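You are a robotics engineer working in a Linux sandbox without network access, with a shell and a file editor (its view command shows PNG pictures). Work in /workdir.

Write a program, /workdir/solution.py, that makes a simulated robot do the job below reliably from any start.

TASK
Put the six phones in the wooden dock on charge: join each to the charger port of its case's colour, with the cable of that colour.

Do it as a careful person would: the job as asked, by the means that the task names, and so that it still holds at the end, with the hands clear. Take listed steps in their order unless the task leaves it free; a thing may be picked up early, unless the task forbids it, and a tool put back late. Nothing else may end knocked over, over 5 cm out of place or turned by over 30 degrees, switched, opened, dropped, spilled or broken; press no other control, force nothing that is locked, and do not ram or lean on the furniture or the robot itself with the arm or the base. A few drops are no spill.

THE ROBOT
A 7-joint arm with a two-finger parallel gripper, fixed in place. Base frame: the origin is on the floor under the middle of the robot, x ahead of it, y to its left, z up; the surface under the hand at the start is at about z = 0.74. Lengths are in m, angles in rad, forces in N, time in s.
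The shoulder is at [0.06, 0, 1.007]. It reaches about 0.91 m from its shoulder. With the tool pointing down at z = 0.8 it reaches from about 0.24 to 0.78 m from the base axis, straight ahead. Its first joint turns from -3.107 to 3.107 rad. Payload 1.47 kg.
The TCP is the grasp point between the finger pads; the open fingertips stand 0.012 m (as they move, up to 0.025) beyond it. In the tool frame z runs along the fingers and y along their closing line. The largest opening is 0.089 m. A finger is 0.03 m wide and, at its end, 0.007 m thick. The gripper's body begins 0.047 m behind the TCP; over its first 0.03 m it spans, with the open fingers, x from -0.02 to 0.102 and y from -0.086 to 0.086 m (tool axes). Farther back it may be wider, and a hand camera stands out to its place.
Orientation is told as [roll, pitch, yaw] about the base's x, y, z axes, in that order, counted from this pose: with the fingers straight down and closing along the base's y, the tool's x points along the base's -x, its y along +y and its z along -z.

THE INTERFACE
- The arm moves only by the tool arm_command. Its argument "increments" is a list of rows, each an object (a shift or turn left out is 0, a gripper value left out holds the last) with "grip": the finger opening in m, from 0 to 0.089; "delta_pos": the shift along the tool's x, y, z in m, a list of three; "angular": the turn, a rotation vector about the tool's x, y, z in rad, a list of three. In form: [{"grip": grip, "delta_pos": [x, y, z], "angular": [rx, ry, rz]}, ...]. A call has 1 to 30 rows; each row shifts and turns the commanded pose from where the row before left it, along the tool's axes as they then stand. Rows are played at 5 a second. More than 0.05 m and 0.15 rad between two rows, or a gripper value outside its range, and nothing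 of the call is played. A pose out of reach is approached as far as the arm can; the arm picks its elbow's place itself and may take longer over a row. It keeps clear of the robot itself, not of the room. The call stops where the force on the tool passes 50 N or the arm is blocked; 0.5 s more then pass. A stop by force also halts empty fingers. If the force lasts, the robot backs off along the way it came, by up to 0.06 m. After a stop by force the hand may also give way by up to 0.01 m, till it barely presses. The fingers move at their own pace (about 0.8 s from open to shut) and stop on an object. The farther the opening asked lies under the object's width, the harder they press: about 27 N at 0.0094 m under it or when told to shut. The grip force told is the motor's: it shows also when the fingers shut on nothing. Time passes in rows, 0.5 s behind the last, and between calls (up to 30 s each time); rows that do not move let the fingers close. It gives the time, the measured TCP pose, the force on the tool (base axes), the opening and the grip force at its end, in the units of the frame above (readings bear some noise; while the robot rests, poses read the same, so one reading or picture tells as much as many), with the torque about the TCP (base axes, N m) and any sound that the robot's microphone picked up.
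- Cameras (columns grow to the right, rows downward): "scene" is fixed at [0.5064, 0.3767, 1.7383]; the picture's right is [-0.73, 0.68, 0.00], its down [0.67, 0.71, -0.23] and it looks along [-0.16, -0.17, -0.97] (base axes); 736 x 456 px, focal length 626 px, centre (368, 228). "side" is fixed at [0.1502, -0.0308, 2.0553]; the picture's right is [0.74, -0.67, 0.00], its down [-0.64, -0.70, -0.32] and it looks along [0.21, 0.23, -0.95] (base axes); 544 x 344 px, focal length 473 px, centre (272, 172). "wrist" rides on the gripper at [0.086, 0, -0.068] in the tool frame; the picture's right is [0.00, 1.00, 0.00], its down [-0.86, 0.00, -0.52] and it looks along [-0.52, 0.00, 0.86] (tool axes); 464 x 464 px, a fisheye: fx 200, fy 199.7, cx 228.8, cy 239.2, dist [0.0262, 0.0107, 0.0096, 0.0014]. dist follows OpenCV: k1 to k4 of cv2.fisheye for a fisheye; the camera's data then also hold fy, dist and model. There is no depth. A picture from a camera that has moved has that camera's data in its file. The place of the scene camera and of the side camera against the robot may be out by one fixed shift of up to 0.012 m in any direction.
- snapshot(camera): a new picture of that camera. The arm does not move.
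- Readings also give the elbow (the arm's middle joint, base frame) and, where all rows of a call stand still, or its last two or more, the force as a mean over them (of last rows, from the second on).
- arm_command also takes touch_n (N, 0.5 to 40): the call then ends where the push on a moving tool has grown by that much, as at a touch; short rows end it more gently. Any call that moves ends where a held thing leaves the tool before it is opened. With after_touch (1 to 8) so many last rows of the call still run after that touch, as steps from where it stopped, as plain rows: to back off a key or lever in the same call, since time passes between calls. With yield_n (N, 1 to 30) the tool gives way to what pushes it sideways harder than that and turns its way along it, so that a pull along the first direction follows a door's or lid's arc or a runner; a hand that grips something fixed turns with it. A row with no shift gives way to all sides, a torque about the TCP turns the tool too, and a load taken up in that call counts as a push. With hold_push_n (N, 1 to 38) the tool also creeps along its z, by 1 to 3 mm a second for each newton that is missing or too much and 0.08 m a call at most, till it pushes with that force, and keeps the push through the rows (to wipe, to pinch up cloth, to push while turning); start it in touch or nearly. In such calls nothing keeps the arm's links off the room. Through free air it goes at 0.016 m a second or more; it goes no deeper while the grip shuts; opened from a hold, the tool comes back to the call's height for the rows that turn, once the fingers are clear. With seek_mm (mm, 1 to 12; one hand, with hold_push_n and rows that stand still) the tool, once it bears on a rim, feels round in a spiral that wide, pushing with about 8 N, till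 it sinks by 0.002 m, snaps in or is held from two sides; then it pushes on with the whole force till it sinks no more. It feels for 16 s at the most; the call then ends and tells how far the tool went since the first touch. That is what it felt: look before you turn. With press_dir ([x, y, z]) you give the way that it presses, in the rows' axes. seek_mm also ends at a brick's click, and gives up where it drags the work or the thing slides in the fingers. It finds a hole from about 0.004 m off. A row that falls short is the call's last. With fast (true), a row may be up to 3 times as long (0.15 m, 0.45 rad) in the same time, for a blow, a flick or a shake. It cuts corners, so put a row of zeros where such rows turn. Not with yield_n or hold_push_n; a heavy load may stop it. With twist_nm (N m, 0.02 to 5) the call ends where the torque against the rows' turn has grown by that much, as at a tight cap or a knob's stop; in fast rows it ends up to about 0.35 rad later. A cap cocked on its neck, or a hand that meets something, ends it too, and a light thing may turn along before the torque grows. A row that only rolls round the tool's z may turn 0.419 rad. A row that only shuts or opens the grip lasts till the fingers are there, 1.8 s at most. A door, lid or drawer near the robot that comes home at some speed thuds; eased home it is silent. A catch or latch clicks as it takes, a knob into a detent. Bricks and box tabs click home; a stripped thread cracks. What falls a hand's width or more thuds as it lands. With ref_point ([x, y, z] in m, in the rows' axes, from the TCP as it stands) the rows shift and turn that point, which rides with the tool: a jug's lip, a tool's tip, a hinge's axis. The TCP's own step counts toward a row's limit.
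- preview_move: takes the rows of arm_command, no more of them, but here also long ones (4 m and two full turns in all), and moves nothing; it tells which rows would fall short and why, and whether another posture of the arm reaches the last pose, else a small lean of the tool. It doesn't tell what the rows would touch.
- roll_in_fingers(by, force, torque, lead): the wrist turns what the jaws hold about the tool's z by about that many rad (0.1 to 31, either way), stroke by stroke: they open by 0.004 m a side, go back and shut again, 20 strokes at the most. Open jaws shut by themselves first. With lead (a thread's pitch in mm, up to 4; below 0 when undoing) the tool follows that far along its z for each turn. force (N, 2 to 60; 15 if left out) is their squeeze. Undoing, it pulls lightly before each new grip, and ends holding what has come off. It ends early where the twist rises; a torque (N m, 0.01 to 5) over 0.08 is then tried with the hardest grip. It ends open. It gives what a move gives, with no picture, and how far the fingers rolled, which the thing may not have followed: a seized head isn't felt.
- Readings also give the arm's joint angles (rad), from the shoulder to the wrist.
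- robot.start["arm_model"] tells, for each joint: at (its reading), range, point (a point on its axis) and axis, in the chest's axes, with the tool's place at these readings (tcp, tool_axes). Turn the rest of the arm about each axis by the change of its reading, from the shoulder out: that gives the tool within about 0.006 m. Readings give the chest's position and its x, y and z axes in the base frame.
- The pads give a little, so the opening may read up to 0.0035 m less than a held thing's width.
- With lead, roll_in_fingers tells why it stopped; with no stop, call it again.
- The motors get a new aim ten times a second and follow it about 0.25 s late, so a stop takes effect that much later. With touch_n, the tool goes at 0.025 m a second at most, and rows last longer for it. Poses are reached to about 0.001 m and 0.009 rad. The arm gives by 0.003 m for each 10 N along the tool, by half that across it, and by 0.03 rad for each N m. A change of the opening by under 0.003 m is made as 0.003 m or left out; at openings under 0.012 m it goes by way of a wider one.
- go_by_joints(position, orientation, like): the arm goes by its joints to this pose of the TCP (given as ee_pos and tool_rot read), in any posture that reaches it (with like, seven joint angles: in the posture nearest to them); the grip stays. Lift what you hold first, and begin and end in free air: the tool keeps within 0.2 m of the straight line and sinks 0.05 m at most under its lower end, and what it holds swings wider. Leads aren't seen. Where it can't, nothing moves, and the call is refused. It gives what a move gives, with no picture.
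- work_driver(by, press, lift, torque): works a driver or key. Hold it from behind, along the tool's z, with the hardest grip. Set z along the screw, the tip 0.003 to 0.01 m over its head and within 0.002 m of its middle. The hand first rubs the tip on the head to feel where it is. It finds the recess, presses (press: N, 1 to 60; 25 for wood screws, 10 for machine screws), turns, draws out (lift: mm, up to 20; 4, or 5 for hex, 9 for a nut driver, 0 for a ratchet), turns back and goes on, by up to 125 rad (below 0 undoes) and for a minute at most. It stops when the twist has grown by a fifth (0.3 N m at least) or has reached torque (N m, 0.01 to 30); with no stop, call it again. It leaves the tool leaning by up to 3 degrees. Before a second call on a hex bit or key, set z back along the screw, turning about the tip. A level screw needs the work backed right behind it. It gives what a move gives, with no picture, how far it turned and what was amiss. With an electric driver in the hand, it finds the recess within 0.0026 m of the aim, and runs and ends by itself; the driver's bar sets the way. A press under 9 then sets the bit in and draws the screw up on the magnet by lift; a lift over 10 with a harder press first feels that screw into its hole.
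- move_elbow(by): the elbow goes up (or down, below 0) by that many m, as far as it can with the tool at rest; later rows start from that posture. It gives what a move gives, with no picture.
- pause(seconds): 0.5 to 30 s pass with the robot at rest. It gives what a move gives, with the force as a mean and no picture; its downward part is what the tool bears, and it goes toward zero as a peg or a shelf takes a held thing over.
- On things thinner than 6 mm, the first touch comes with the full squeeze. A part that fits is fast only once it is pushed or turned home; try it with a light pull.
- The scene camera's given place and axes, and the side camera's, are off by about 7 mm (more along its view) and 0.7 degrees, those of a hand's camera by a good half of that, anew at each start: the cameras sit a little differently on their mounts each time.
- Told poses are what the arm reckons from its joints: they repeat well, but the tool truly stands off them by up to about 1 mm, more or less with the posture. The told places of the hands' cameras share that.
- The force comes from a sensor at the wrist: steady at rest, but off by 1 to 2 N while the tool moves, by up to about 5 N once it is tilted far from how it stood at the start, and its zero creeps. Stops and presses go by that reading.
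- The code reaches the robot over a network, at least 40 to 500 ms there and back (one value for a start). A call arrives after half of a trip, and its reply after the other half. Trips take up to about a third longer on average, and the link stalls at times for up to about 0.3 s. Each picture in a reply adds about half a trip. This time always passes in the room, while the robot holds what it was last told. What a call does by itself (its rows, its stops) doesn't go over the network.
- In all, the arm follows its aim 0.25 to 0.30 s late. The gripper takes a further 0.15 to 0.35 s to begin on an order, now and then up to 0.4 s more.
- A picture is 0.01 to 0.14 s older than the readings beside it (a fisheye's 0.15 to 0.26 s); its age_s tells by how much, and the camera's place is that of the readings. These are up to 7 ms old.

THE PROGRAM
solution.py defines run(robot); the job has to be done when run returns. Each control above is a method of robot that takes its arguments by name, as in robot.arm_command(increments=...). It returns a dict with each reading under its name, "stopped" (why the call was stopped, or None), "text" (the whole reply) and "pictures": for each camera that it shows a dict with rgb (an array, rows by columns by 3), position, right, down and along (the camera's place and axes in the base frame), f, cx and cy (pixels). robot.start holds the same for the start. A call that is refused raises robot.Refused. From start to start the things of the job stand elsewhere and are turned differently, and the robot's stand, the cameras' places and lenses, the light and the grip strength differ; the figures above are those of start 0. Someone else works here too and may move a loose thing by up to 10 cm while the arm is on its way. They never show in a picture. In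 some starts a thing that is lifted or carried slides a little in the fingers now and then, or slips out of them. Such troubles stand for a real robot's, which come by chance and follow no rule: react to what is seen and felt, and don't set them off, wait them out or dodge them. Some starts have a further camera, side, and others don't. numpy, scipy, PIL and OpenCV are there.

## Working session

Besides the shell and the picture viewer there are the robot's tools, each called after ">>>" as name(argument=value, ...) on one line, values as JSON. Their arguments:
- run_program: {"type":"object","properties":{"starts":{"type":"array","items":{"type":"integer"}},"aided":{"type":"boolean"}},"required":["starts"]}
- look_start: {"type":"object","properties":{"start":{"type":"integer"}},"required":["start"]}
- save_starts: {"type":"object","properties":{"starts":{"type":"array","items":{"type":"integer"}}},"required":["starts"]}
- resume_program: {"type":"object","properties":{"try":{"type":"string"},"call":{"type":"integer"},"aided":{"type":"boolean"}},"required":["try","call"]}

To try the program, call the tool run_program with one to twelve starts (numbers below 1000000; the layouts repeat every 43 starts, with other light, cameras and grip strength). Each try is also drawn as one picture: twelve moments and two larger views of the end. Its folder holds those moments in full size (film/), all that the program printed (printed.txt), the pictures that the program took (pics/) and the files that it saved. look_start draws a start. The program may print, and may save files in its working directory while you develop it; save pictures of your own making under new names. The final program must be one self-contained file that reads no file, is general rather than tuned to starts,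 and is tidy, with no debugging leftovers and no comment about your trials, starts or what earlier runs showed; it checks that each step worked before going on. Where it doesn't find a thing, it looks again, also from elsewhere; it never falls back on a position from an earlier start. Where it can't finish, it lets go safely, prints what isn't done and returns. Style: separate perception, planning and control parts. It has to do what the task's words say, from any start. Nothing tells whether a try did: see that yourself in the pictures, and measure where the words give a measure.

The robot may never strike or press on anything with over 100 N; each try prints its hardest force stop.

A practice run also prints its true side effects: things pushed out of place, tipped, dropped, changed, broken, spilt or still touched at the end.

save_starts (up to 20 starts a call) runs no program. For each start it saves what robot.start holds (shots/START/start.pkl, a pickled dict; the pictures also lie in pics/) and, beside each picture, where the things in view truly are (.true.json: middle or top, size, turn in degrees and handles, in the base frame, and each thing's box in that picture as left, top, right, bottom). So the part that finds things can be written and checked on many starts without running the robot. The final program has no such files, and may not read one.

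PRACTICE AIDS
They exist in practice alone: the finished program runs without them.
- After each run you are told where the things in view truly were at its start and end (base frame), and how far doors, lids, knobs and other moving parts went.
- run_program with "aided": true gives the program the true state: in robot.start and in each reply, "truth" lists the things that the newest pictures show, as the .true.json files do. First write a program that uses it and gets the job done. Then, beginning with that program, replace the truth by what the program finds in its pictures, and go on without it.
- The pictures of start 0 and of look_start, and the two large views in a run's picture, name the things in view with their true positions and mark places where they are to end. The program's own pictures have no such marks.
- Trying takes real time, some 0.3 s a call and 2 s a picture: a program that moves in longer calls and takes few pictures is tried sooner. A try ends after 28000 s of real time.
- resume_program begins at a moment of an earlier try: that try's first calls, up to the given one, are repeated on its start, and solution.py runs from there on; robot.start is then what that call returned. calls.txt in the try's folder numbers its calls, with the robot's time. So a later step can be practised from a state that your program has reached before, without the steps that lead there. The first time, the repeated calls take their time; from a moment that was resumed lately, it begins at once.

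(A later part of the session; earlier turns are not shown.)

View /workdir/tmp/m.png

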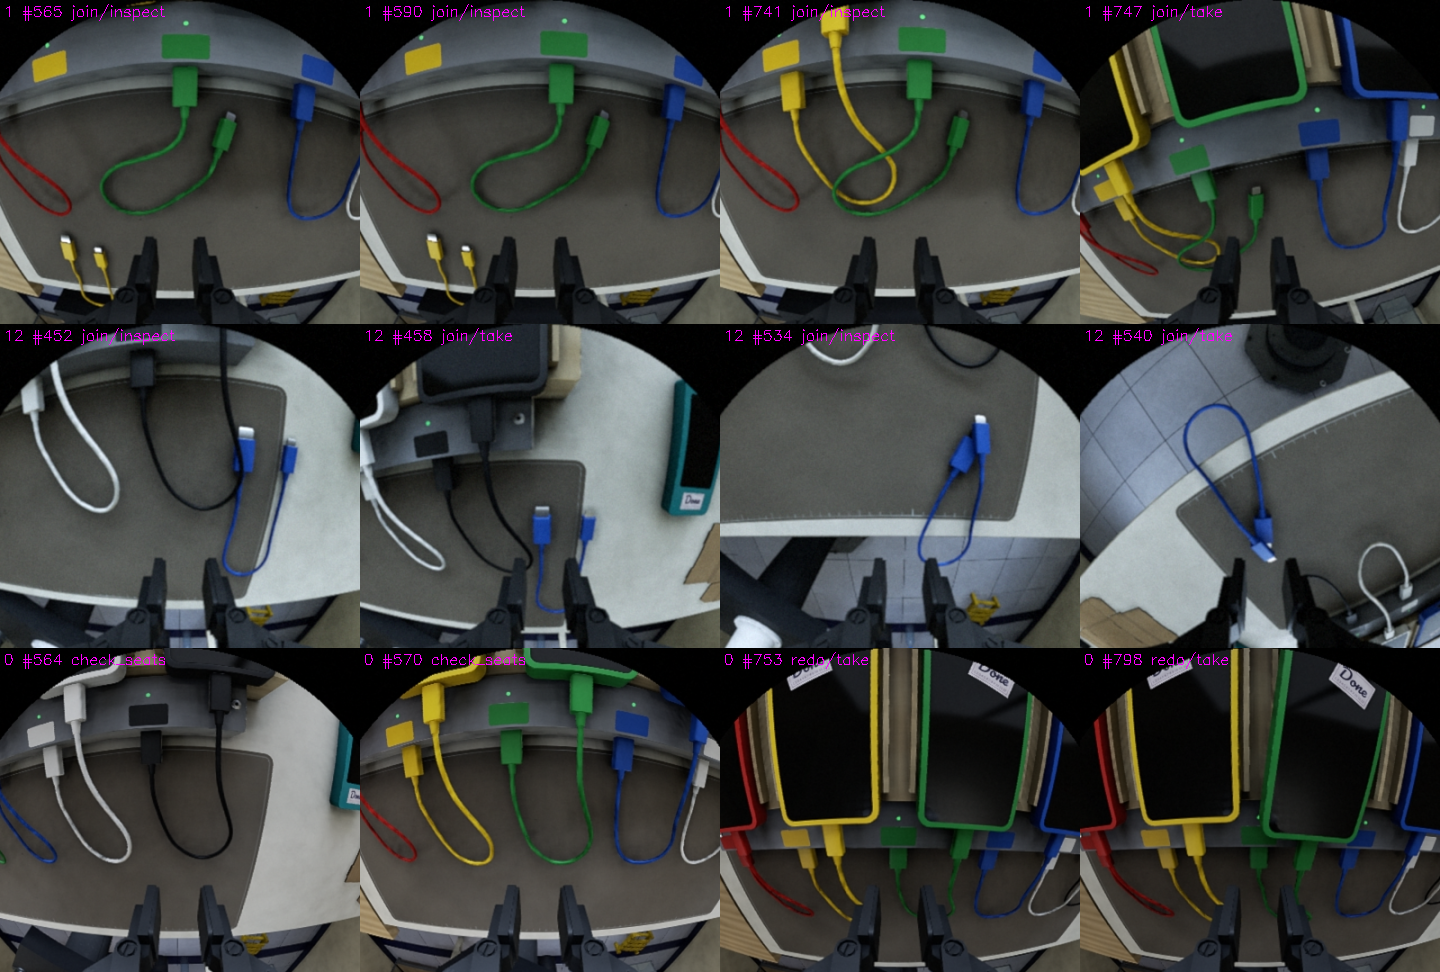

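```bash
cd /workdir; ls; ls dev; wc -l src/*.py; cat src/a_head.py src/b_view.py src/c_dock.py
```

```text
dev
pics
runs
shots
solution.py
src
start0
tmp
ba1.py
ba2.py
base.py
build.sh
c1.py
c2.py
c3.py
c4.py
geo.py
ld.py
lg.sh
lib.py
mont.py
p1.py
pin.py
pk.py
sm.py
t1.py
t10.py
t11.py
t12.py
t2.py
t3.py
t4.py
t5.py
t6.py
t7.py
t8.py
t9.py
v1.py
wrap.py
x1.py
x2.py
  132 src/a_head.py
   68 src/b_view.py
  163 src/c_dock.py
  364 src/d_cables.py
  198 src/e_plan.py
   99 src/f_arm.py
  367 src/g_job.py
 1391 total
"""Put six docked phones on charge, each with the cable and the charger port of its colour.

Perception: the wrist camera finds the charger, is calibrated on it, and maps the cables.
Planning:   chooses the next cable, and a free place for every plug that is laid down.
Control:    picks plugs up, pushes them home, and checks each step.
"""
import functools
import itertools
from collections import Counter
from dataclasses import dataclass, field

import cv2
import numpy as np
from scipy.ndimage import map_coordinates
from scipy.optimize import least_squares, linear_sum_assignment
from scipy.sparse import coo_matrix
from scipy.sparse.csgraph import dijkstra
from scipy.spatial.transform import Rotation

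# ======================================================================================
# The kit and the hand (metres). The dock frame has its origin on the table under the
# charger's leftmost port: x runs into the charger, y to the left, z up.
# ======================================================================================

SHADES = {"red": (0.47, -0.95, -1.1), "yellow": (0.8, 0.6, -0.8), "green": (-0.55, 0.3, -0.42),
          "blue": (-0.68, -0.2, 0.42), "white": (0.83, 0.8, 0.73), "black": (-0.8, -0.8, -0.8)}
COLOURS = tuple(SHADES)
MAT_TINT = np.array([0.05, 0.0, -0.08])
CORD_LENGTH = 0.25
TABLE_Z = 0.74
BAYS = 6
BAY_PITCH = 0.090
CHARGER_PORT = np.array([0.0, 0.0, 0.0220])
PHONE_PORT = np.array([0.030, -0.045, 0.0567])
LABEL = np.array([0.010, 0.0, 0.0356])
LABEL_SIZE = (0.016, 0.028)
PHONE_TOP = 0.063
LAMP = np.array([0.0255, 0.0, 0.0360])

FINGER_HALF_WIDTH = 0.015
FINGER_THICKNESS = 0.007
FINGER_REACH = 0.025
FINGER_SETBACK = 0.0028
SHOULDER = np.array([0.06, 0.0, 1.007])
WRIST_TO_TCP = 0.247
WRIST_REACH = 0.705


@dataclass(frozen=True)
class PlugShape:
    """A plug's own frame lies in the middle of its body, with x toward the metal tip."""
    name: str
    length: float
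    width: float
    height: float
    tip_length: float
    tip_width: float
    tip_height: float


WIDE = PlugShape("wide", 0.027, 0.016, 0.009, 0.0095, 0.012, 0.0045)
NARROW = PlugShape("narrow", 0.024, 0.0125, 0.008, 0.007, 0.0083, 0.0026)
SHAPES = (WIDE, NARROW)


# ======================================================================================
# Geometry
# ======================================================================================

def turn(vector):
    return Rotation.from_rotvec(vector).as_matrix()


def turn_vector(matrix):
    return Rotation.from_matrix(matrix).as_rotvec()


def about_z(angle):
    return turn([0.0, 0.0, angle])


def wrap(angle):
    return (angle + np.pi) % (2 * np.pi) - np.pi


def unit(angle):
    return np.array([np.cos(angle), np.sin(angle)])


@dataclass
class Pose:
    p: np.ndarray
    R: np.ndarray

    def __matmul__(self, other):
        return Pose(self.p + self.R @ other.p, self.R @ other.R)

    def inverse(self):
        return Pose(-self.R.T @ self.p, self.R.T)

    def apply(self, points):
        return np.asarray(points, float) @ self.R.T + self.p

    def shifted(self, shift):
        return Pose(self.p + np.asarray(shift, float), self.R)

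    @property
    def heading(self):
        return float(np.arctan2(self.R[1, 0], self.R[0, 0]))


def level_pose(x, y, z, heading):
    return Pose(np.array([x, y, z], float), about_z(heading))


def hand_pose(x, y, z, heading=0.0, tilt=0.0):
    """Fingers down, the camera ahead along the heading; tilt swings the fingers that way."""
    return Pose(np.array([x, y, z], float), about_z(heading) @ np.diag([1.0, -1, -1]) @ turn([0, tilt, 0]))


def box_corners(low, high):
    return np.array(list(itertools.product(*zip(low, high))), float)


def in_bay(point, bay):
    return point - [0.0, bay * BAY_PITCH, 0.0]



def debug(*words):  # DEV
    print(*words, file=debug.file, flush=True)  # DEV
debug.file = None  # DEV

# ======================================================================================
# Perception: pictures
# ======================================================================================

class View:
    """A wrist picture, with the camera's pose corrected for how it sits on its mount."""

    def __init__(self, picture, gap, hand, mount=np.zeros(6)):
        self.picture, self.gap, self.hand = picture, gap, hand
        self.rgb = picture["rgb"].astype(np.float32)
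        axes = np.array([picture["right"], picture["down"], picture["along"]]).T
        self.told = Pose(np.array(picture["position"], float), Rotation.from_matrix(axes).as_matrix())
        self.set_mount(mount)
        self.clear = self._clear_pixels()

    def set_mount(self, mount):
        self.camera = self.told @ Pose(mount[:3], turn(mount[3:]))

    def project(self, points):
        pic = self.picture
        local = (np.asarray(points, float) - self.camera.p) @ self.camera.R
        radius = np.maximum(np.hypot(local[..., 0], local[..., 1]), 1e-9)
        angle = np.arctan2(radius, local[..., 2])
        scale = angle * (1 + angle ** 2 * np.polyval(np.asarray(pic["dist"])[::-1], angle ** 2)) / radius
        return np.stack([pic["cx"] + pic["f"] * scale * local[..., 0],
                         pic["cy"] + pic["fy"] * scale * local[..., 1]], axis=-1)

    def _clear_pixels(self):
        """The pixels inside the lens circle that the hand does not cover."""
        rows, cols = self.rgb.shape[:2]
        mask = np.zeros((rows, cols), np.uint8)
        cv2.circle(mask, (cols // 2, rows // 2), min(rows, cols) // 2 - 6, 1, -1)
        half = self.gap / 2
        reach = FINGER_REACH - 0.013 * (self.gap / 0.089) ** 3
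        parts = [((-0.016, half - 0.0005, -0.05), (0.016, half + 0.011, reach + 0.001)),
                 ((-0.017, half, -0.05), (0.017, half + 0.022, reach - 0.028)),
                 ((-0.02, half, -0.07), (0.02, half + 0.05, reach - 0.05))]
        for (low, high), side in itertools.product(parts, (1, -1)):
            pixels = self.project(self.hand.apply(box_corners(low, high) * [1, side, 1]))
            cv2.fillConvexPoly(mask, cv2.convexHull(np.round(pixels).astype(np.int32)), 0)
        mask[int(self.project(self.hand.apply([0.0, 0.0, -0.036]))[1]):] = 0
        return mask

    def sample(self, points, image=None):
        """The picture's values at a 2-D array of points, and which of them are in view."""
        return self.sample_pixels(self.project(points), image)

    def sample_pixels(self, pixels, image=None):
        pixels = pixels.astype(np.float32)
        values = cv2.remap(self.rgb if image is None else image, pixels, None, cv2.INTER_CUBIC)
        return values, cv2.remap(self.clear, pixels, None, cv2.INTER_NEAREST) > 0


def plane_grid(centre, right, down, width, height, step):
    across = (np.arange(int(round(width / step)) | 1) - int(round(width / step)) // 2) * step
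    along = (np.arange(int(round(height / step)) | 1) - int(round(height / step)) // 2) * step
    return centre + across[None, :, None] * np.asarray(right) + along[:, None, None] * np.asarray(down)


def disc(diameter):
    size = int(round(diameter)) | 1
    return cv2.getStructuringElement(cv2.MORPH_ELLIPSE, (size, size))


def log_colour(rgb):
    return np.log(np.maximum(rgb, 0) + 12.0)


# ======================================================================================
# Perception: the charger, the phones and the camera's mount
# ======================================================================================

def label_candidates(view):
    """Middles and long-side directions of strongly coloured patches of a label's size."""
    step = 0.002
    grid = plane_grid(np.array([*view.camera.p[:2], TABLE_Z + LABEL[2]]), [1, 0, 0], [0, 1, 0], 1.1, 1.1, step)
    rgb, seen = view.sample(grid)
    logs = log_colour(rgb)
    found = []
    for threshold in (0.45, 0.7):
        mask = ((logs.max(axis=2) - logs.min(axis=2) > threshold) & seen).astype(np.uint8)
        mask = cv2.morphologyEx(mask, cv2.MORPH_OPEN, disc(5))
        for contour in cv2.findContours(mask, cv2.RETR_LIST, cv2.CHAIN_APPROX_SIMPLE)[0]:
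            (col, row), size, _ = cv2.minAreaRect(contour)
            if 0.018 < max(size) * step < 0.038 and 0.008 < min(size) * step < 0.024:
                found.append(grid[0, 0, :2] + np.array([col, row]) * step)
    return found


def name_colours(shades):
    """Give each of six log colours, taken against the charger's grey, a different name."""
    shades = shades - np.minimum(shades.max(axis=1, keepdims=True) - SHADES["black"][0], 0.0)
    costs = np.linalg.norm(shades[:, None] - np.array([SHADES[colour] for colour in COLOURS]), axis=2)
    rows, names = linear_sum_assignment(costs)
    return [COLOURS[name] for name in names], costs[rows, names]


def read_labels(view, dock):
    """The log colours of the six labels and of the grey between them, or None if out of view."""
    middles = np.array([in_bay(LABEL, bay) for bay in range(BAYS)])[:, None]
    labels, labels_seen = view.sample(dock.apply(middles + [[0.0, y, 0.0] for y in (-0.005, 0.0, 0.005)]))
    gaps, gaps_seen = view.sample(dock.apply(
        middles[:-1] + [[x, y, 0.0] for x in (0.0, 0.006) for y in (-0.025, -0.045, -0.065)]))
    if not labels_seen.all() or gaps_seen.mean() < 0.7:
        return None
    return np.median(log_colour(labels), axis=1), np.median(log_colour(gaps[gaps_seen]), axis=0)


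def find_dock(view, tolerance):
    """The rough dock frame from one picture of the whole charger, or None."""
    best, best_cost = None, tolerance
    for first, second in itertools.combinations(label_candidates(view), 2):
        span = second - first
        bays = round(np.linalg.norm(span) / BAY_PITCH)
        if not 2 <= bays < BAYS or abs(np.linalg.norm(span) / (bays * BAY_PITCH) - 1) > 0.07:
            continue
        heading = np.arctan2(span[1], span[0]) + np.pi / 2
        if unit(heading) @ first < 0:
            heading += np.pi
        for bay in np.arange(bays / 2, BAYS - bays / 2 - 0.5):
            dock = level_pose(*(first + second) / 2, TABLE_Z, heading)
            dock = dock.shifted(-dock.R @ (in_bay(LABEL, bay) * [1, 1, 0]))
            reading = read_labels(view, dock)
            if reading is not None:
                costs = name_colours(reading[0] - reading[1])[1]
                if 0.5 * (costs.mean() + costs.max()) < best_cost:
                    best, best_cost = dock, 0.5 * (costs.mean() + costs.max())
    debug("dock cost", best_cost)  # DEV
    return best


def locate_mark(view, centre, right, down, size, search, strength, step=0.00025):
    """The pixel of a patch near centre on a known plane, or None; strength rates the picture's pixels."""
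    rim = 12 * step
    grid = plane_grid(centre, right, down, size[0] + rim + 2 * search, size[1] + rim + 2 * search, step)
    rgb, seen = view.sample(grid)
    values = strength(rgb)
    inner, outer = (tuple(int((side + extra) / step) | 1 for side in size) for extra in (0, rim))
    score = cv2.GaussianBlur(cv2.blur(values, inner) - cv2.blur(values, outer), (0, 0), 1.5)
    score[cv2.blur(seen.astype(np.float32), outer) < 0.999] = -np.inf
    reach = int(search / step)
    middle_row, middle_col = np.array(values.shape) // 2
    score = score[middle_row - reach:middle_row + reach + 1, middle_col - reach:middle_col + reach + 1]
    row, col = np.unravel_index(score.argmax(), score.shape)
    if min(row, col) == 0 or max(row, col) == 2 * reach or score[row - 1:row + 2, col - 1:col + 2].min() < 3.0:
        return None
    shift = [index - reach + 0.5 * (line[0] - line[2]) / (line[0] - 2 * line[1] + line[2] - 1e-9)
             for index, line in ((col, score[row, col - 1:col + 2]), (row, score[row - 1:row + 2, col]))]
    return view.project(centre + step * (shift[0] * right + shift[1] * down))


def locate_label(view, dock, bay, colour, search):
    centre = dock.apply(in_bay(LABEL, bay))
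    if np.linalg.norm(centre - view.camera.p) > 0.27:
        return None
    return locate_mark(view, centre, dock.R[:, 0], dock.R[:, 1], LABEL_SIZE, search,
                       lambda rgb: -50 * np.minimum(np.linalg.norm(log_colour(rgb) - colour, axis=2), 1.2),
                       step=0.0007)


def locate_lamp(view, dock, bay, search):
    centre = dock.apply(in_bay(LAMP, bay))
    eye = dock.inverse().apply(view.camera.p)
    sight_at_phone_top = np.interp(PHONE_TOP, [LAMP[2], eye[2]], [LAMP[0], eye[0]])
    if np.linalg.norm(centre - view.camera.p) > 0.27 or sight_at_phone_top > PHONE_PORT[0] - 0.002:
        return None
    return locate_mark(view, centre, dock.R[:, 0], dock.R[:, 1], (0.003, 0.003), search,
                       lambda rgb: 2 * rgb[..., 1] - rgb[..., 0] * 0.5 - rgb[..., 2] * 0.5)


def locate_port(view, dock, point, shape, search):
    centre = dock.apply(point)
    ray = centre - view.camera.p
    if np.linalg.norm(ray) > 0.24 or ray @ dock.R[:, 0] < 0.35 * np.linalg.norm(ray):
        return None
    return locate_mark(view, centre, dock.R[:, 1], dock.R[:, 2], (shape.tip_width + 0.0006, shape.tip_height + 0.0006),
                       search, lambda rgb: -60 * np.log(np.maximum(rgb.max(axis=2), 0) + 20))


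def calibrate(views, dock, colours):
    """Fit the camera's mount and the dock frame to the charger's labels, lamps and ports in many views.

    Returns the mount and the dock frame, or None where too few of the marks agree.
    """
    def unpack(x):
        for view in views:
            view.set_mount(x[:6])
        return level_pose(*x[6:])

    def misfit(x, marks):
        frame = unpack(x)
        errors = [view.project(frame.apply(point)) - pixel for view, point, pixel in marks]
        return np.concatenate(errors + [x[:3] / 0.03, x[3:6] / 0.04, [(x[8] - TABLE_Z) / 0.003]])

    x = np.r_[np.zeros(6), dock.p, dock.heading]
    for search, scale in ((0.024, 3.0), (0.012, 1.0), (0.005, 0.6), (0.003, 0.3)):
        dock, marks = unpack(x), []
        for view, bay in itertools.product(views, range(BAYS)):
            port = in_bay(CHARGER_PORT, bay)
            if search > 0.01:
                found = [(in_bay(LABEL, bay), locate_label(view, dock, bay, colours[bay], search))]
            else:
                found = [(in_bay(LAMP, bay), locate_lamp(view, dock, bay, search)),
                         (port, locate_port(view, dock, port, WIDE, search))]
            marks += [(view, point, pixel) for point, pixel in found if pixel is not None]
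        if len(marks) < 10:
            return None
        fit = least_squares(misfit, x, args=(marks,), loss="cauchy", f_scale=scale, x_scale=0.001)
        x, errors = fit.x, np.linalg.norm(fit.fun[:-7].reshape(-1, 2), axis=1)
        debug("calibrate", len(marks), np.percentile(errors, [50, 90]).round(2), x.round(4))  # DEV
    agreeing = {round(point[1], 3) for (_, point, _), error in zip(marks, errors) if error < 1.0}
    return (x[:6], unpack(x)) if len(agreeing) == BAYS and np.median(errors) < 0.8 else None


def case_colours(views, dock, label_names):
    """The colour of the phone in each bay, from the rim of its case; a close call goes to the bay's label."""
    rim = np.array([[x, PHONE_PORT[1] + y, PHONE_TOP] for x in (0.042, 0.055, 0.07) for y in (-0.031, 0.031)])
    shades = []
    for bay in range(BAYS):
        points, samples = dock.apply(in_bay(rim, bay)), []
        for view in views:
            if np.linalg.norm(points.mean(axis=0) - view.camera.p) < 0.25:
                rgb, seen = view.sample(points[None])
                samples.extend(log_colour(rgb[seen]))
        shades.append(np.percentile(samples, 35, axis=0) if samples else np.full(3, np.nan))
    expected = np.array([SHADES[name] for name in label_names])
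    departure = np.array(shades) - expected
    shades = expected + 0.7 * np.nan_to_num(departure - np.nanmedian(departure, axis=0))
    debug("cases", name_colours(shades))  # DEV
    return name_colours(shades)[0]
```

```bash
cd /workdir; cat src/d_cables.py src/e_plan.py
```

```text
# ======================================================================================
# Perception: the cables. All places are in the dock frame.
# ======================================================================================

CELL = 0.001
MAP_X, MAP_Y = (-0.35, 0.0), (-0.68, 0.2)
MAP_SHAPE = (round((MAP_X[1] - MAP_X[0]) / CELL), round((MAP_Y[1] - MAP_Y[0]) / CELL))


def to_cells(points):
    """Column and row in the table map: the charger lies along its top."""
    points = np.asarray(points, float)
    return np.stack([MAP_Y[1] - points[..., 1], MAP_X[1] - points[..., 0]], axis=-1) / CELL


def from_cells(cols, rows):
    return np.stack([MAP_X[1] - np.asarray(rows) * CELL, MAP_Y[1] - np.asarray(cols) * CELL], axis=-1)


def map_points(height):
    rows, cols = np.indices(MAP_SHAPE)
    return np.dstack([from_cells(cols, rows), np.full(MAP_SHAPE, height)])


def look_up(image, points):
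    cells = to_cells(points)
    return map_coordinates(image, [cells[..., 1], cells[..., 0]], order=1)


def ramp(values, low, high):
    return np.clip((values - low) / (high - low), 0.0, 1.0)


def colour_layers(view, dock):
    """For each cable colour, how surely each pixel of a picture shows it (0 to 1)."""
    patch = plane_grid(np.array([-0.14, -0.26, 0.0]), [1, 0, 0], [0, 1, 0], 0.2, 0.56, 0.004)
    rgb, seen = view.sample(dock.apply(patch))
    mat = np.median(rgb[seen] if seen.any() else view.rgb[view.clear > 0], axis=0)
    filled = np.where(view.clear[..., None] > 0, np.minimum(view.rgb, 1.35 * mat), mat)
    ground = cv2.medianBlur(filled[::2, ::2].clip(0, 255).astype(np.uint8), 55)
    ground = log_colour(cv2.resize(ground.astype(np.float32), filled.shape[1::-1]))
    logs = log_colour(view.rgb)
    lighter = (logs - ground).mean(axis=2)
    tint = cv2.GaussianBlur(logs, (0, 0), 0.6) - (log_colour(mat) - MAT_TINT).astype(np.float32)
    tint -= tint.mean(axis=2, keepdims=True)
    saturation = np.linalg.norm(tint, axis=2) + 1e-6
    layers = {}
    for colour in COLOURS[:4]:
        hue = np.array(SHADES[colour], np.float32) - np.float32(np.mean(SHADES[colour]))
        along = tint @ hue / (hue @ hue)
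        along *= ramp(along * np.linalg.norm(hue) / saturation, 0.8, 0.9)
        peak = cv2.dilate(along, disc(7))
        layers[colour] = ramp(along / np.maximum(peak, 0.1), 0.5, 0.85) * ramp(peak, 0.28, 0.5)
    plain = 1 - ramp(saturation, 0.25, 0.36)
    bluer = cv2.GaussianBlur((logs - ground)[..., 2] - (logs - ground)[..., 0], (0, 0), 0.6)
    fringe = cv2.dilate(np.maximum(layers["blue"], layers["green"]), disc(7))
    layers["white"] = plain * ramp(lighter, 0.2, 0.6)
    layers["black"] = plain * (1 - fringe) * ramp(bluer - 0.04 * lighter, 0.07, 0.17) * ramp(lighter, 0.25, 0.05)
    return {colour: layer.astype(np.float32) for colour, layer in layers.items()}


@dataclass
class Sight:
    """A view of the cables, with its colour layers."""
    view: View
    dock: Pose

    def __post_init__(self):
        self.layers = colour_layers(self.view, self.dock)
        self.eye = self.dock.inverse().apply(self.view.camera.p)

    def project(self, points):
        return self.view.project(self.dock.apply(points))


def blend(sights, height, images_of):
    """A map of the table at a height, each place taken from the cameras most nearly above it."""
    points = map_points(height)
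    total, weights = 0.0, 1e-30
    for sight in sights:
        values, seen = sight.view.sample_pixels(sight.project(points), images_of(sight))
        offset = np.linalg.norm(points[..., :2] - sight.eye[:2], axis=2)
        weight = (seen * np.exp(-(offset / 0.06) ** 2).clip(1e-20))[..., None]
        total, weights = total + values * weight, weights + weight
    return (total / weights).astype(np.float32)


def find_mat(sights):
    """The low and high corner of the dark mat that the cables lie on."""
    logs = log_colour(blend(sights, 0.0, lambda sight: sight.view.rgb))
    shade = logs - np.median(logs[40:240, 200:700], axis=(0, 1))
    like = (shade.mean(axis=2) < 0.4) & (shade.mean(axis=2) > -1.0) & (np.ptp(shade, axis=2) < 0.12)
    like = cv2.morphologyEx(like.astype(np.uint8), cv2.MORPH_OPEN, disc(5))
    _, labels, stats, _ = cv2.connectedComponentsWithStats(like)
    mat = labels == 1 + stats[1:, cv2.CC_STAT_AREA].argmax()
    cols, rows = (np.flatnonzero(mat.sum(axis) > 0.4 * mat.sum(axis).max()) for axis in (0, 1))
    return from_cells(cols[-1], rows[-1]), from_cells(cols[0], max(rows[0], 0.018 / CELL))


def on_mat(points, mat, margin=0.0):
    points = np.asarray(points)[..., :2]
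    return ((points > mat[0] + margin) & (points < mat[1] - margin)).all(axis=-1)


def table_map(sights, mat):
    """One map of the table for each colour. White tells from its ground only on the mat."""
    maps = {}
    for names in (COLOURS[:3], COLOURS[3:]):
        merged = blend(sights, 0.005, lambda sight: np.dstack([sight.layers[name] for name in names]))
        maps.update(zip(names, np.moveaxis(merged.clip(0, 1), 2, 0).copy()))
    points = map_points(0.0)
    maps["white"] *= on_mat(points, mat, 0.006)
    maps["black"] *= (points[..., 0] > mat[0][0] - 0.012) & (points[..., 0] < mat[1][0])
    return {colour: image * (points[..., 0] > mat[0][0] - 0.018) for colour, image in maps.items()}


def near(maps, place, radius):
    inside = np.linalg.norm(map_points(0.0)[..., :2] - place, axis=2) < radius
    return {colour: image * inside for colour, image in maps.items()}


@dataclass
class Plug:
    colour: str
    shape: PlugShape
    pose: Pose
    score: float = 0.0

    @property
    def xy(self):
        return self.pose.p[:2]

    @property
    def roll(self):
        """The turn about its own axis from lying on a broad face, within a quarter turn."""
        return float(wrap(2 * np.arctan2(self.pose.R[2, 1], self.pose.R[2, 2])) / 2)

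    @property
    def pitch(self):
        return float(np.arcsin(self.pose.R[2, 0]))

    def point(self, along):
        return self.pose.apply([along, 0.0, 0.0])


def plug_template(shape, tip_alike):
    """Points around a plug seen from above, with weights: positive on it, negative beside it."""
    points = plane_grid(np.array([-0.006, 0.0, 0.0]), [1, 0, 0], [0, 1, 0], 0.07, 0.03, 0.001).reshape(-1, 3)
    along, across = points[:, 0], abs(points[:, 1])
    half_length, half_width = shape.length / 2, shape.width / 2
    outside = np.maximum(abs(along) - half_length, across - half_width)
    tip = (along > half_length) & (along < half_length + shape.tip_length + 0.001) & (across < shape.tip_width / 2 + 0.001)
    tail = (along < -half_length) & (across < 0.0035 + 0.15 * (-half_length - along))
    weights = np.where(outside < 0, 1.0, np.where((outside > 0.001) & (outside < 0.005) & ~tail, -0.8, 0.0))
    weights[tip & tip_alike] = 0.0
    weights[tail & (across < 0.0015) & (along > -half_length - 0.014)] = 1.0
    weights[(along > half_length + shape.tip_length + 0.002) & (across < 0.0015)] = -1.0
    return points[weights != 0, :2], weights[weights != 0]


def match_template(evidence, start, template):
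    """The best place and heading of a template near start, and its score (1 at the most)."""
    points, weights = template

    def rate(poses):
        cos, sin = np.cos(poses[:, 2:]), np.sin(poses[:, 2:])
        placed = np.stack([poses[:, :1] + cos * points[:, 0] - sin * points[:, 1],
                           poses[:, 1:2] + sin * points[:, 0] + cos * points[:, 1]], axis=-1)
        return (look_up(evidence, placed) @ weights + weights.sum()) / (2 * weights[weights > 0].sum())

    poses = np.array([[*(start + shift * unit(heading)), heading]
                      for heading in np.arange(24) * np.pi / 12 for shift in (-0.005, 0.0, 0.005)])
    steps = np.array(list(itertools.product((0, -1, 1), repeat=3))) * [1, 1, 60]
    results = []
    for pose in poses[np.argsort(-rate(poses))[:3]]:
        for size in (0.002, 0.002, 0.001, 0.001, 0.0005):
            scores = rate(pose + size * steps)
            pose = pose + size * steps[scores.argmax()]
        results.append((scores.max(), pose))
    return max(results, key=lambda result: result[0])


def plug_candidates(maps, colour):
    """For each thick patch of the colour, its best reading as a wide and as a narrow plug."""
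    own = maps[colour]
    hidden = np.max([maps[other] for other in COLOURS[:4] if other != colour], axis=0)
    evidence = np.maximum(2 * own - 1, hidden - 1).astype(np.float32)
    thickness = cv2.GaussianBlur(own, (0, 0), 4.0)
    candidates = []
    for _ in range(5):
        row, col = np.unravel_index(thickness.argmax(), thickness.shape)
        if thickness[row, col] < 0.5:
            break
        readings = {}
        for shape in (WIDE, NARROW):
            score, (x, y, heading) = match_template(evidence, from_cells(col, row),
                                                    plug_template(shape, colour in ("white", "black")))
            readings[shape] = Plug(colour, shape, level_pose(x, y, shape.height / 2, wrap(heading)), float(score))
        candidates.append(readings)
        best = max(readings.values(), key=lambda plug: plug.score)
        ends = [tuple(to_cells(best.point(along)).round().astype(int)) for along in (-0.012, 0.016)]
        cv2.line(thickness, *ends, 0.0, 16)
        cv2.circle(thickness, (int(col), int(row)), 8, 0.0, -1)
    return candidates


def find_plugs(maps, colour, seated):
    """The likeliest loose plugs of a colour by shape; seated gives the ports of those that are plugged in."""
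    shapes = [shape for shape in SHAPES if shape not in seated]
    candidates = [readings for readings in plug_candidates(maps, colour)
                  if all(np.linalg.norm(readings[WIDE].xy - port[:2] + [0.018, 0]) > 0.02 for port in seated.values())]
    best, best_score = {}, 0.0
    for choice in itertools.permutations(candidates + [None] * len(shapes), len(shapes)):
        plugs = {shape: readings[shape] for shape, readings in zip(shapes, choice) if readings}
        ends = [plug.xy for plug in plugs.values()] + [port[:2] for port in seated.values()]
        score = sum(plug.score - 0.5 for plug in plugs.values())
        if score > best_score and (len(ends) < 2 or 0.008 < np.linalg.norm(ends[0] - ends[1]) < CORD_LENGTH + 0.05):
            best, best_score = plugs, score
    return best


def trace_cord(maps, mat, colour, start, end):
    """The cord's path between two points, as the cheapest way through the map of its colour."""
    unsure = np.maximum(np.max(list(maps.values()), axis=0), ~on_mat(map_points(0.0), mat, 0.008))
    own = cv2.GaussianBlur(maps[colour], (0, 0), 1.0)
    cost = (1.0 + (1 - own) ** 2 * (100.0 - 88.0 * cv2.dilate(unsure.astype(np.float32), disc(3))))[::2, ::2]
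    index = np.arange(cost.size).reshape(cost.shape)
    pairs = [(index[:, :-1], index[:, 1:], 1.0), (index[:-1], index[1:], 1.0),
             (index[:-1, :-1], index[1:, 1:], 2 ** 0.5), (index[:-1, 1:], index[1:, :-1], 2 ** 0.5)]
    first, second = (np.concatenate([pair[k].ravel() for pair in pairs]) for k in (0, 1))
    lengths = np.concatenate([np.full(pair[0].size, pair[2]) for pair in pairs])
    graph = coo_matrix((lengths * (cost.flat[first] + cost.flat[second]), (first, second)), (cost.size, cost.size))
    source, node = (index[tuple(np.clip((to_cells(point)[::-1] / 2).round().astype(int), 0, np.array(cost.shape) - 1))]
                    for point in (end, start))
    before = dijkstra(graph.tocsr(), directed=False, indices=source, return_predecessors=True)[1]
    path = [node]
    while path[-1] != source:
        path.append(before[path[-1]])
    rows, cols = np.unravel_index(path, cost.shape)
    return from_cells(2 * cols, 2 * rows)


def soft_hull(outline, pixels):
    """1 inside the convex hull of the outline's points and 0 outside, with a soft edge."""
    corners = outline[cv2.convexHull(outline.astype(np.float32), returnPoints=False)[:, 0]]
    edges = np.roll(corners, -1, axis=0) - corners
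    inward = edges[:, ::-1] * [-1, 1] / np.linalg.norm(edges, axis=1, keepdims=True).clip(1e-9)
    depth = (pixels @ inward.T - (corners * inward).sum(axis=1)).min(axis=1)
    return 0.5 + 0.5 * np.tanh(depth / 1.1)


def plug_parts(shape):
    """Corner points of the body, the strain relief, the tip and the wedge that holds the cord."""
    length, width, height, bevel = shape.length / 2, shape.width / 2, shape.height / 2, 0.0026

    def prism(*sections):
        return np.array([[x, y * side, z * up] for x, y, z in sections for side in (1, -1) for up in (1, -1)])

    body = prism(*[(x, width - a, height - b) for x in (-length, length) for a, b in ((bevel, 0), (0, bevel))])
    relief = prism((-length, 0.0027, 0.002), (-length - 0.008, 0.0018, 0.0015))
    tip = prism(*[(x, shape.tip_width / 2 + 0.001, shape.tip_height / 2 + 0.001)
                  for x in (length - 0.0005, length + shape.tip_length + 0.002)])
    wedge = prism((-length - 0.007, 0.004, 0.004), (-length - 0.03, 0.014, 0.008))
    return body, relief, tip, wedge


def fit_plug(sights, guess, shape, roll):
    """Fit a plug's full pose to its outlines in several views. The score is 1 for a perfect fit."""
    body, relief, tip, wedge = plug_parts(shape)

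    def pose_of(x):
        return Pose(x[:3], Rotation.from_euler("ZYX", x[3:]).as_matrix())

    def window(sight, pose):
        around = np.zeros_like(sight.view.clear)
        outline = sight.project(pose.apply(np.sign(body) * (abs(body) + [0.007, 0.005, 0.004])))
        cv2.fillConvexPoly(around, cv2.convexHull(outline.round().astype(np.int32)), 1)
        rows, cols = np.nonzero(around & sight.view.clear)
        pixels = np.stack([cols, rows], axis=1)
        others = np.max([sight.layers[name][rows, cols] for name in COLOURS[:4] if name != guess.colour], axis=0)
        weight = (1 - others) * (1 - soft_hull(sight.project(pose.apply(wedge)), pixels))
        if guess.colour in ("white", "black"):
            weight *= 1 - soft_hull(sight.project(pose.apply(tip)), pixels)
        return pixels, sight.layers[guess.colour][rows, cols], weight

    def misfit(x, windows):
        pose, errors = pose_of(x), []
        for sight, (pixels, shown, weight) in zip(sights, windows):
            drawn = np.maximum(*(soft_hull(sight.project(pose.apply(part)), pixels) for part in (body, relief)))
            errors.append((drawn - shown) * weight)
        lowest = pose.apply(body)[:, 2].min()
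        return np.concatenate(errors + [[np.arctan(lowest / 0.002) * 3.0, x[4] / 0.2, np.sin(2 * x[5]) / 0.6]])

    x = np.r_[guess.xy, (shape.height * np.cos(roll) + shape.width * abs(np.sin(roll))) / 2, guess.pose.heading, 0.0, roll]
    for _ in range(3):
        windows = [window(sight, pose_of(x)) for sight in sights]
        fit = least_squares(misfit, x, args=(windows,), x_scale=[0.001] * 3 + [0.1] * 3, diff_step=None, max_nfev=12)
        x = fit.x
    area = sum((shown * weight).sum() for _, shown, weight in windows)
    return Plug(guess.colour, shape, pose_of(x), float(1 - 2 * fit.cost / max(area, 1.0)))


def measure_plug(sights, guess, shapes):
    """The best fit over the given shapes, whether the plug lies flat, leans or stands on its edge."""
    fits = [fit_plug(sights, guess, shape, roll) for shape in shapes for roll in (0.0, np.pi / 2)]
    debug("  fits", [(plug.shape.name, round(plug.roll, 2), round(plug.score, 3)) for plug in fits])  # DEV
    return max(fits, key=lambda plug: plug.score)


@dataclass
class Cable:
    colour: str
    plugs: dict
    cord: np.ndarray


@dataclass
class Table:
    """What one survey shows: a map for each colour, and the loose plugs and cord of each cable."""
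    maps: dict
    cables: dict


def read_table(sights, mat, seated):
    """The table in a survey's pictures; seated gives, for each colour, the ports of the plugs that are in."""
    maps = table_map(sights, mat)
    cables = {}
    for colour in COLOURS:
        plugs = find_plugs(maps, colour, seated[colour])
        ends = ([plug.point(-plug.shape.length / 2) for plug in plugs.values()]
                + [port - [0.035, 0, 0] for port in seated[colour].values()])
        cord = trace_cord(maps, mat, colour, *ends) if plugs and len(ends) == 2 else np.zeros((0, 2))
        cables[colour] = Cable(colour, plugs, cord)
    return Table(maps, cables)


def plug_shown(sight, plug):
    """The share of a plug's top that a picture shows in the plug's colour; 1 where the dock hides it."""
    top = plug.pose.apply(plane_grid(np.zeros(3), [1, 0, 0], [0, 1, 0], plug.shape.length - 0.006, 0.004, 0.001))
    shown, seen = sight.view.sample_pixels(sight.project(top), sight.layers[plug.colour])
    rays = sight.eye - top
    for front, height in ((-0.004, LABEL[2]), (PHONE_PORT[0] - 0.02, PHONE_TOP)):
        seen &= top[..., 0] + rays[..., 0] * (height - top[..., 2]) / rays[..., 2] < front
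    return float(shown[seen].mean()) if seen.mean() > 0.3 else 1.0


def drawn_out(view, seat, colour, shape):
    """How far a plug stands back from its seat, from its rear edge; None where no plug shows in line with it."""
    step = 0.0005
    strip = plane_grid(np.array([-0.03, 0.0, shape.height / 2 - 0.001]), [1, 0, 0], [0, 1, 0], 0.1, shape.width + 0.012, step)
    rgb, seen = view.sample(seat.apply(strip))
    likeness = log_colour(rgb) @ (SHADES[colour] / np.linalg.norm(SHADES[colour]))
    along, across = strip[0, :, 0], abs(strip[:, 0, 1])
    body = likeness[(across > 0.003) & (across < shape.width / 2 - 0.001)].mean(axis=0)
    beside = likeness[across > shape.width / 2 + 0.003].mean(axis=0)
    shifts = np.arange(-0.003, 0.055, step)
    contrasts = []
    for shift in shifts:
        ahead = along + shape.length / 2 + shift
        edge = body[(ahead > 0) & (ahead < 0.005)].mean() - body[(ahead < 0) & (ahead > -0.005)].mean()
        contrasts.append(edge + (body - beside)[(ahead > 0) & (ahead < shape.length - 0.006)].mean())
    debug("seat", colour, shape.name, round(shifts[np.argmax(contrasts)] * 1000, 1), round(max(contrasts), 2), seen.mean().round(2))  # DEV
    return float(shifts[np.argmax(contrasts)]) if max(contrasts) > 0.5 else None

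# ======================================================================================
# Planning: grips and reach
# ======================================================================================

def within_reach(hand):
    return np.linalg.norm(hand.p - WRIST_TO_TCP * hand.R[:, 2] - SHOULDER) <= WRIST_REACH


def leaned(hand):
    """The hand's pose, leaned back toward the robot as far as its reach demands."""
    outward = (hand.p - SHOULDER) * [1, 1, 0]
    axis = np.cross(outward, [0.0, 0.0, 1.0]) / np.linalg.norm(outward)
    poses = [Pose(hand.p, turn(axis * angle) @ hand.R) for angle in np.arange(0.0, 0.9, 0.02)]
    return next((pose for pose in poses if within_reach(pose)), poses[-1])


def resting_pose(plug):
    """A measured plug's pose as the closing fingers will line it up, with small errors in height and pitch taken out."""
    shape = plug.shape
    pitch = 0.0 if -0.1 < plug.pitch < 0.17 else plug.pitch
    lowest = max(shape.height / 2 + shape.length / 2 * abs(np.sin(pitch)),
                 shape.tip_height / 2 - (shape.length / 2 + shape.tip_length) * np.sin(pitch))
    height = lowest if plug.pose.p[2] < lowest + 0.003 else plug.pose.p[2] - 0.001
    return Pose(np.array([*plug.xy, height]), about_z(plug.pose.heading) @ turn([0.0, -pitch, 0.0]))


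def grip_on(shape, lying, tilt):
    """The hand in the frame of a plug that it holds by its sides, clear of its front and of what it lies on."""
    hand = hand_pose(0.0, 0.0, 0.0, 0.0, tilt)
    corner = np.array([shape.length / 2 - FINGER_SETBACK, 0.0, -shape.height / 2])
    hand = hand.shifted(corner - hand.R @ [FINGER_HALF_WIDTH, 0.0, FINGER_REACH])
    ends = [[side * FINGER_HALF_WIDTH, 0.0, FINGER_REACH] for side in (1, -1)]
    ground = lying.apply([[side * shape.length / 2, 0.0, -shape.height / 2] for side in (1, -1)])[:, 2].min()
    return hand.shifted([0.0, 0.0, max(ground + 0.0008 - (lying @ hand).apply(ends)[:, 2].min(), 0.0)])


def plan_grip(shape, lying, goals):
    """The least tilted grip that reaches a plug where it lies and at its goals, and the hand's pose for taking it.

    For the taking alone the hand may also roll a little: the closing fingers line the plug up.
    """
    tilts = max(-np.arcsin(lying.R[2, 0]), 0.0) + np.arange(0.0, 0.5, 0.025)
    for tilt, roll in sorted(itertools.product(tilts, (0.0, 0.08, -0.08, 0.16, -0.16)),
                             key=lambda pair: pair[0] + 1.5 * abs(pair[1])):
        grip = grip_on(shape, lying, tilt)
        taking = lying @ Pose(np.array([0.0, 0.0, 0.012 * abs(roll)]), turn([roll, 0.0, 0.0])) @ grip
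        if within_reach(taking) and all(within_reach(goal @ grip) for goal in goals):
            break
    return grip, taking


# ======================================================================================
# Planning: which cable next, and where to lay it. Costs are in units of one parking move.
# ======================================================================================

SPREAD = np.array([0.0, 0.044])


def patch(pose, along, across, step=0.001):
    """The points of a rectangle, given by its limits in a pose's frame."""
    grid = np.meshgrid(np.arange(*along, step), np.arange(*across, step), [0.0])
    return pose.apply(np.stack(grid, axis=-1).reshape(-1, 3))


def finger_prints(plug, clearance=0.004):
    """The two patches of table that the fingers come down on."""
    shape = plug.shape
    pose = level_pose(*plug.pose.p, plug.pose.heading)
    along = (shape.length / 2 - 0.033, shape.length / 2 - 0.002)
    inner, outer = shape.width / 2 + 0.002, shape.width / 2 + clearance + FINGER_THICKNESS + 0.001
    return np.vstack([patch(pose, along, (inner, outer)), patch(pose, along, (-outer, -inner))])


def covered_area(image, points):
    return float(look_up(image, points).sum())


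def hindrance(table, plug, other):
    """The cost of lifting a cable by this plug while the cable of another colour lies where it does."""
    own, others, shape = table.maps[plug.colour], table.maps[other], plug.shape
    body = patch(plug.pose, (-shape.length / 2 - 0.015, shape.length / 2), (-shape.width / 2, shape.width / 2))
    cord = table.cables[plug.colour].cord
    on_top = np.maximum(look_up(others, cord) - look_up(own, cord), 0).sum() if len(cord) else 0.0
    return (3.0 * ramp(covered_area(others, finger_prints(plug)), 8, 60)
            + 3.0 * ramp(covered_area(others, body), 15, 50) + 1.3 * ramp(on_top, 0.2, 1.2))


def in_loop(points, ports, colour):
    """Which of the points lie under the loop that a cable makes once it is plugged in."""
    left, right = ports[colour, WIDE][1] + 0.008, ports[colour, NARROW][1] - 0.014
    return (points[:, 0] > -0.145) & (points[:, 1] < left) & (points[:, 1] > right)


def loop_hindrance(cable, handle, ports, other):
    """The cost of lifting a cable by a plug once the cable of another colour is plugged in."""
    trailing = [plug.pose.p for plug in cable.plugs.values() if plug is not handle]
    return (3.0 * ramp(in_loop(finger_prints(handle), ports, other).mean(), 0.0, 0.15)
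            + 0.5 * in_loop(np.reshape(trailing, (-1, 3)), ports, other).sum())


def landing_cost(table, ports, colour, other):
    """The cost of laying a narrow plug beside its cable's charger port while another cable lies where it does."""
    pose = level_pose(*(ports[colour, WIDE][:2] - SPREAD), 0.0, 0.0)
    inner = covered_area(table.maps[other], patch(pose, (-0.06, -0.005), (-0.018, 0.022)))
    outer = covered_area(table.maps[other], patch(pose, (-0.075, -0.005), (-0.026, 0.03)))
    return 2.0 * ramp(inner, 5, 60) + 0.8 * ramp(outer, 5, 200)


@dataclass
class Record:
    """What has been done with one cable: its plugs that are in, and what went wrong since it was last laid out."""
    seated: set = field(default_factory=set)
    faults: Counter = field(default_factory=Counter)
    moves: int = 0


@dataclass
class Step:
    kind: str
    colour: str
    shape: PlugShape
    place: np.ndarray = None


def choose_step(table, ports, records):
    """Finish a cable that is half in; else begin on a loose one; else lay out anew one that is stuck half in."""
    half_in = {colour: next(shape for shape in SHAPES if shape not in record.seated)
               for colour, record in records.items() if len(record.seated) == 1}
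    for colour, shape in half_in.items():
        if shape in table.cables[colour].plugs and records[colour].faults[shape] < (2 if shape is NARROW else 5):
            return Step("join", colour, shape)
    redos = [Step("redo", colour, WIDE) for colour, shape in half_in.items()
             if shape is NARROW and records[colour].moves < 6]
    return step_for_loose(table, ports, records) or next(iter(redos), None)


def choose_handle(cable, record):
    """The plug to lift a loose cable by: the wide one, unless that keeps failing."""
    plugs = [plug for plug in cable.plugs.values() if record.faults[plug.shape] < 4 and record.moves < 10]
    return min(plugs, key=lambda plug: record.faults[plug.shape] + 1.5 * (plug.shape is NARROW), default=None)


def step_for_loose(table, ports, records):
    """The first step of the cheapest way to plug in all loose cables, parking some out of the way first."""
    unplugged = [colour for colour in COLOURS if not records[colour].seated]
    handles = {colour: choose_handle(table.cables[colour], records[colour]) for colour in unplugged}
    loose = frozenset(colour for colour in unplugged if handles[colour])
    stuck = frozenset(unplugged) - loose
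    pairs = [(a, b) for a in loose for b in unplugged if a != b]
    hinder = {(a, b): hindrance(table, handles[a], b) for a, b in pairs}
    looped = {(a, b): loop_hindrance(table.cables[a], handles[a], ports, b) for a, b in pairs}
    crowd = {(a, b): landing_cost(table, ports, a, b) for a, b in pairs}

    @functools.lru_cache(maxsize=None)
    def cheapest(lying, parked):
        options = [] if lying or parked else [(0.0, None)]
        for colour in sorted(lying | parked):
            others, record, lift = lying - {colour}, records[colour], 0.0
            if colour in lying:
                lift = (sum(hinder[colour, other] for other in others | stuck)
                        + sum(looped[colour, other] for other in loose - lying - parked)
                        + 0.3 * (sum(record.faults.values()) + (handles[colour].shape is NARROW)) * len(others))
                parking = 1.0 + 1.5 * record.moves + 0.01 * len(others)
                options.append((lift + parking + cheapest(others, parked | {colour})[0], ("park", colour)))
            if colour in parked or handles[colour].shape is WIDE:
                landing = sum(crowd[colour, other] for other in others | stuck)
                options.append((lift + landing + cheapest(others, parked - {colour})[0], ("join", colour)))
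        return min(options, key=lambda option: option[0])

    cost, first = cheapest(loose, frozenset())
    debug("plan", round(cost, 2), first)  # DEV
    if first is None:
        return None
    kind, colour = first
    handle = handles[colour]
    return Step(kind, colour, handle.shape, parking_place(table, ports, handle) if kind == "park" else None)


def parking_place(table, ports, handle):
    """A place for the plug that a cable is lifted by, such that its wide plug lies clear of all loops to come."""
    rest = [colour for colour in COLOURS if colour != handle.colour]
    others = np.max([table.maps[colour] for colour in rest], axis=0)
    wides = [table.cables[colour].plugs[WIDE] for colour in rest if WIDE in table.cables[colour].plugs]

    def cost(place):
        pose = level_pose(*place, 0.0, 0.0)
        wide = patch(pose, (-0.03, 0.028), (-0.025, 0.025), 0.002)
        whole = patch(pose, (-0.14, 0.025), (-0.058, 0.014), 0.002)
        buried = [abs(other.xy - place + [0.055, 0.022]) < [0.11, 0.06] for other in wides]
        return (sum(3.0 * ramp(in_loop(wide, ports, colour).mean(), 0.0, 0.1) for colour in rest)
                + 3.0 * ramp(4 * covered_area(others, wide), 5, 150) + 1.5 * ramp(4 * covered_area(others, whole), 10, 400)
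                + 3.0 * sum(np.all(inside) for inside in buried)
                + np.linalg.norm(place - handle.xy) + 2.0 * abs(place[0] + 0.14))

    places = [np.array([x, y]) for x in (-0.12, -0.15, -0.175) for y in np.arange(-0.5, 0.041, 0.01)]
    debug("parking", min(map(cost, places)))  # DEV
    return min(places, key=cost) - SPREAD * (handle.shape is NARROW)
```

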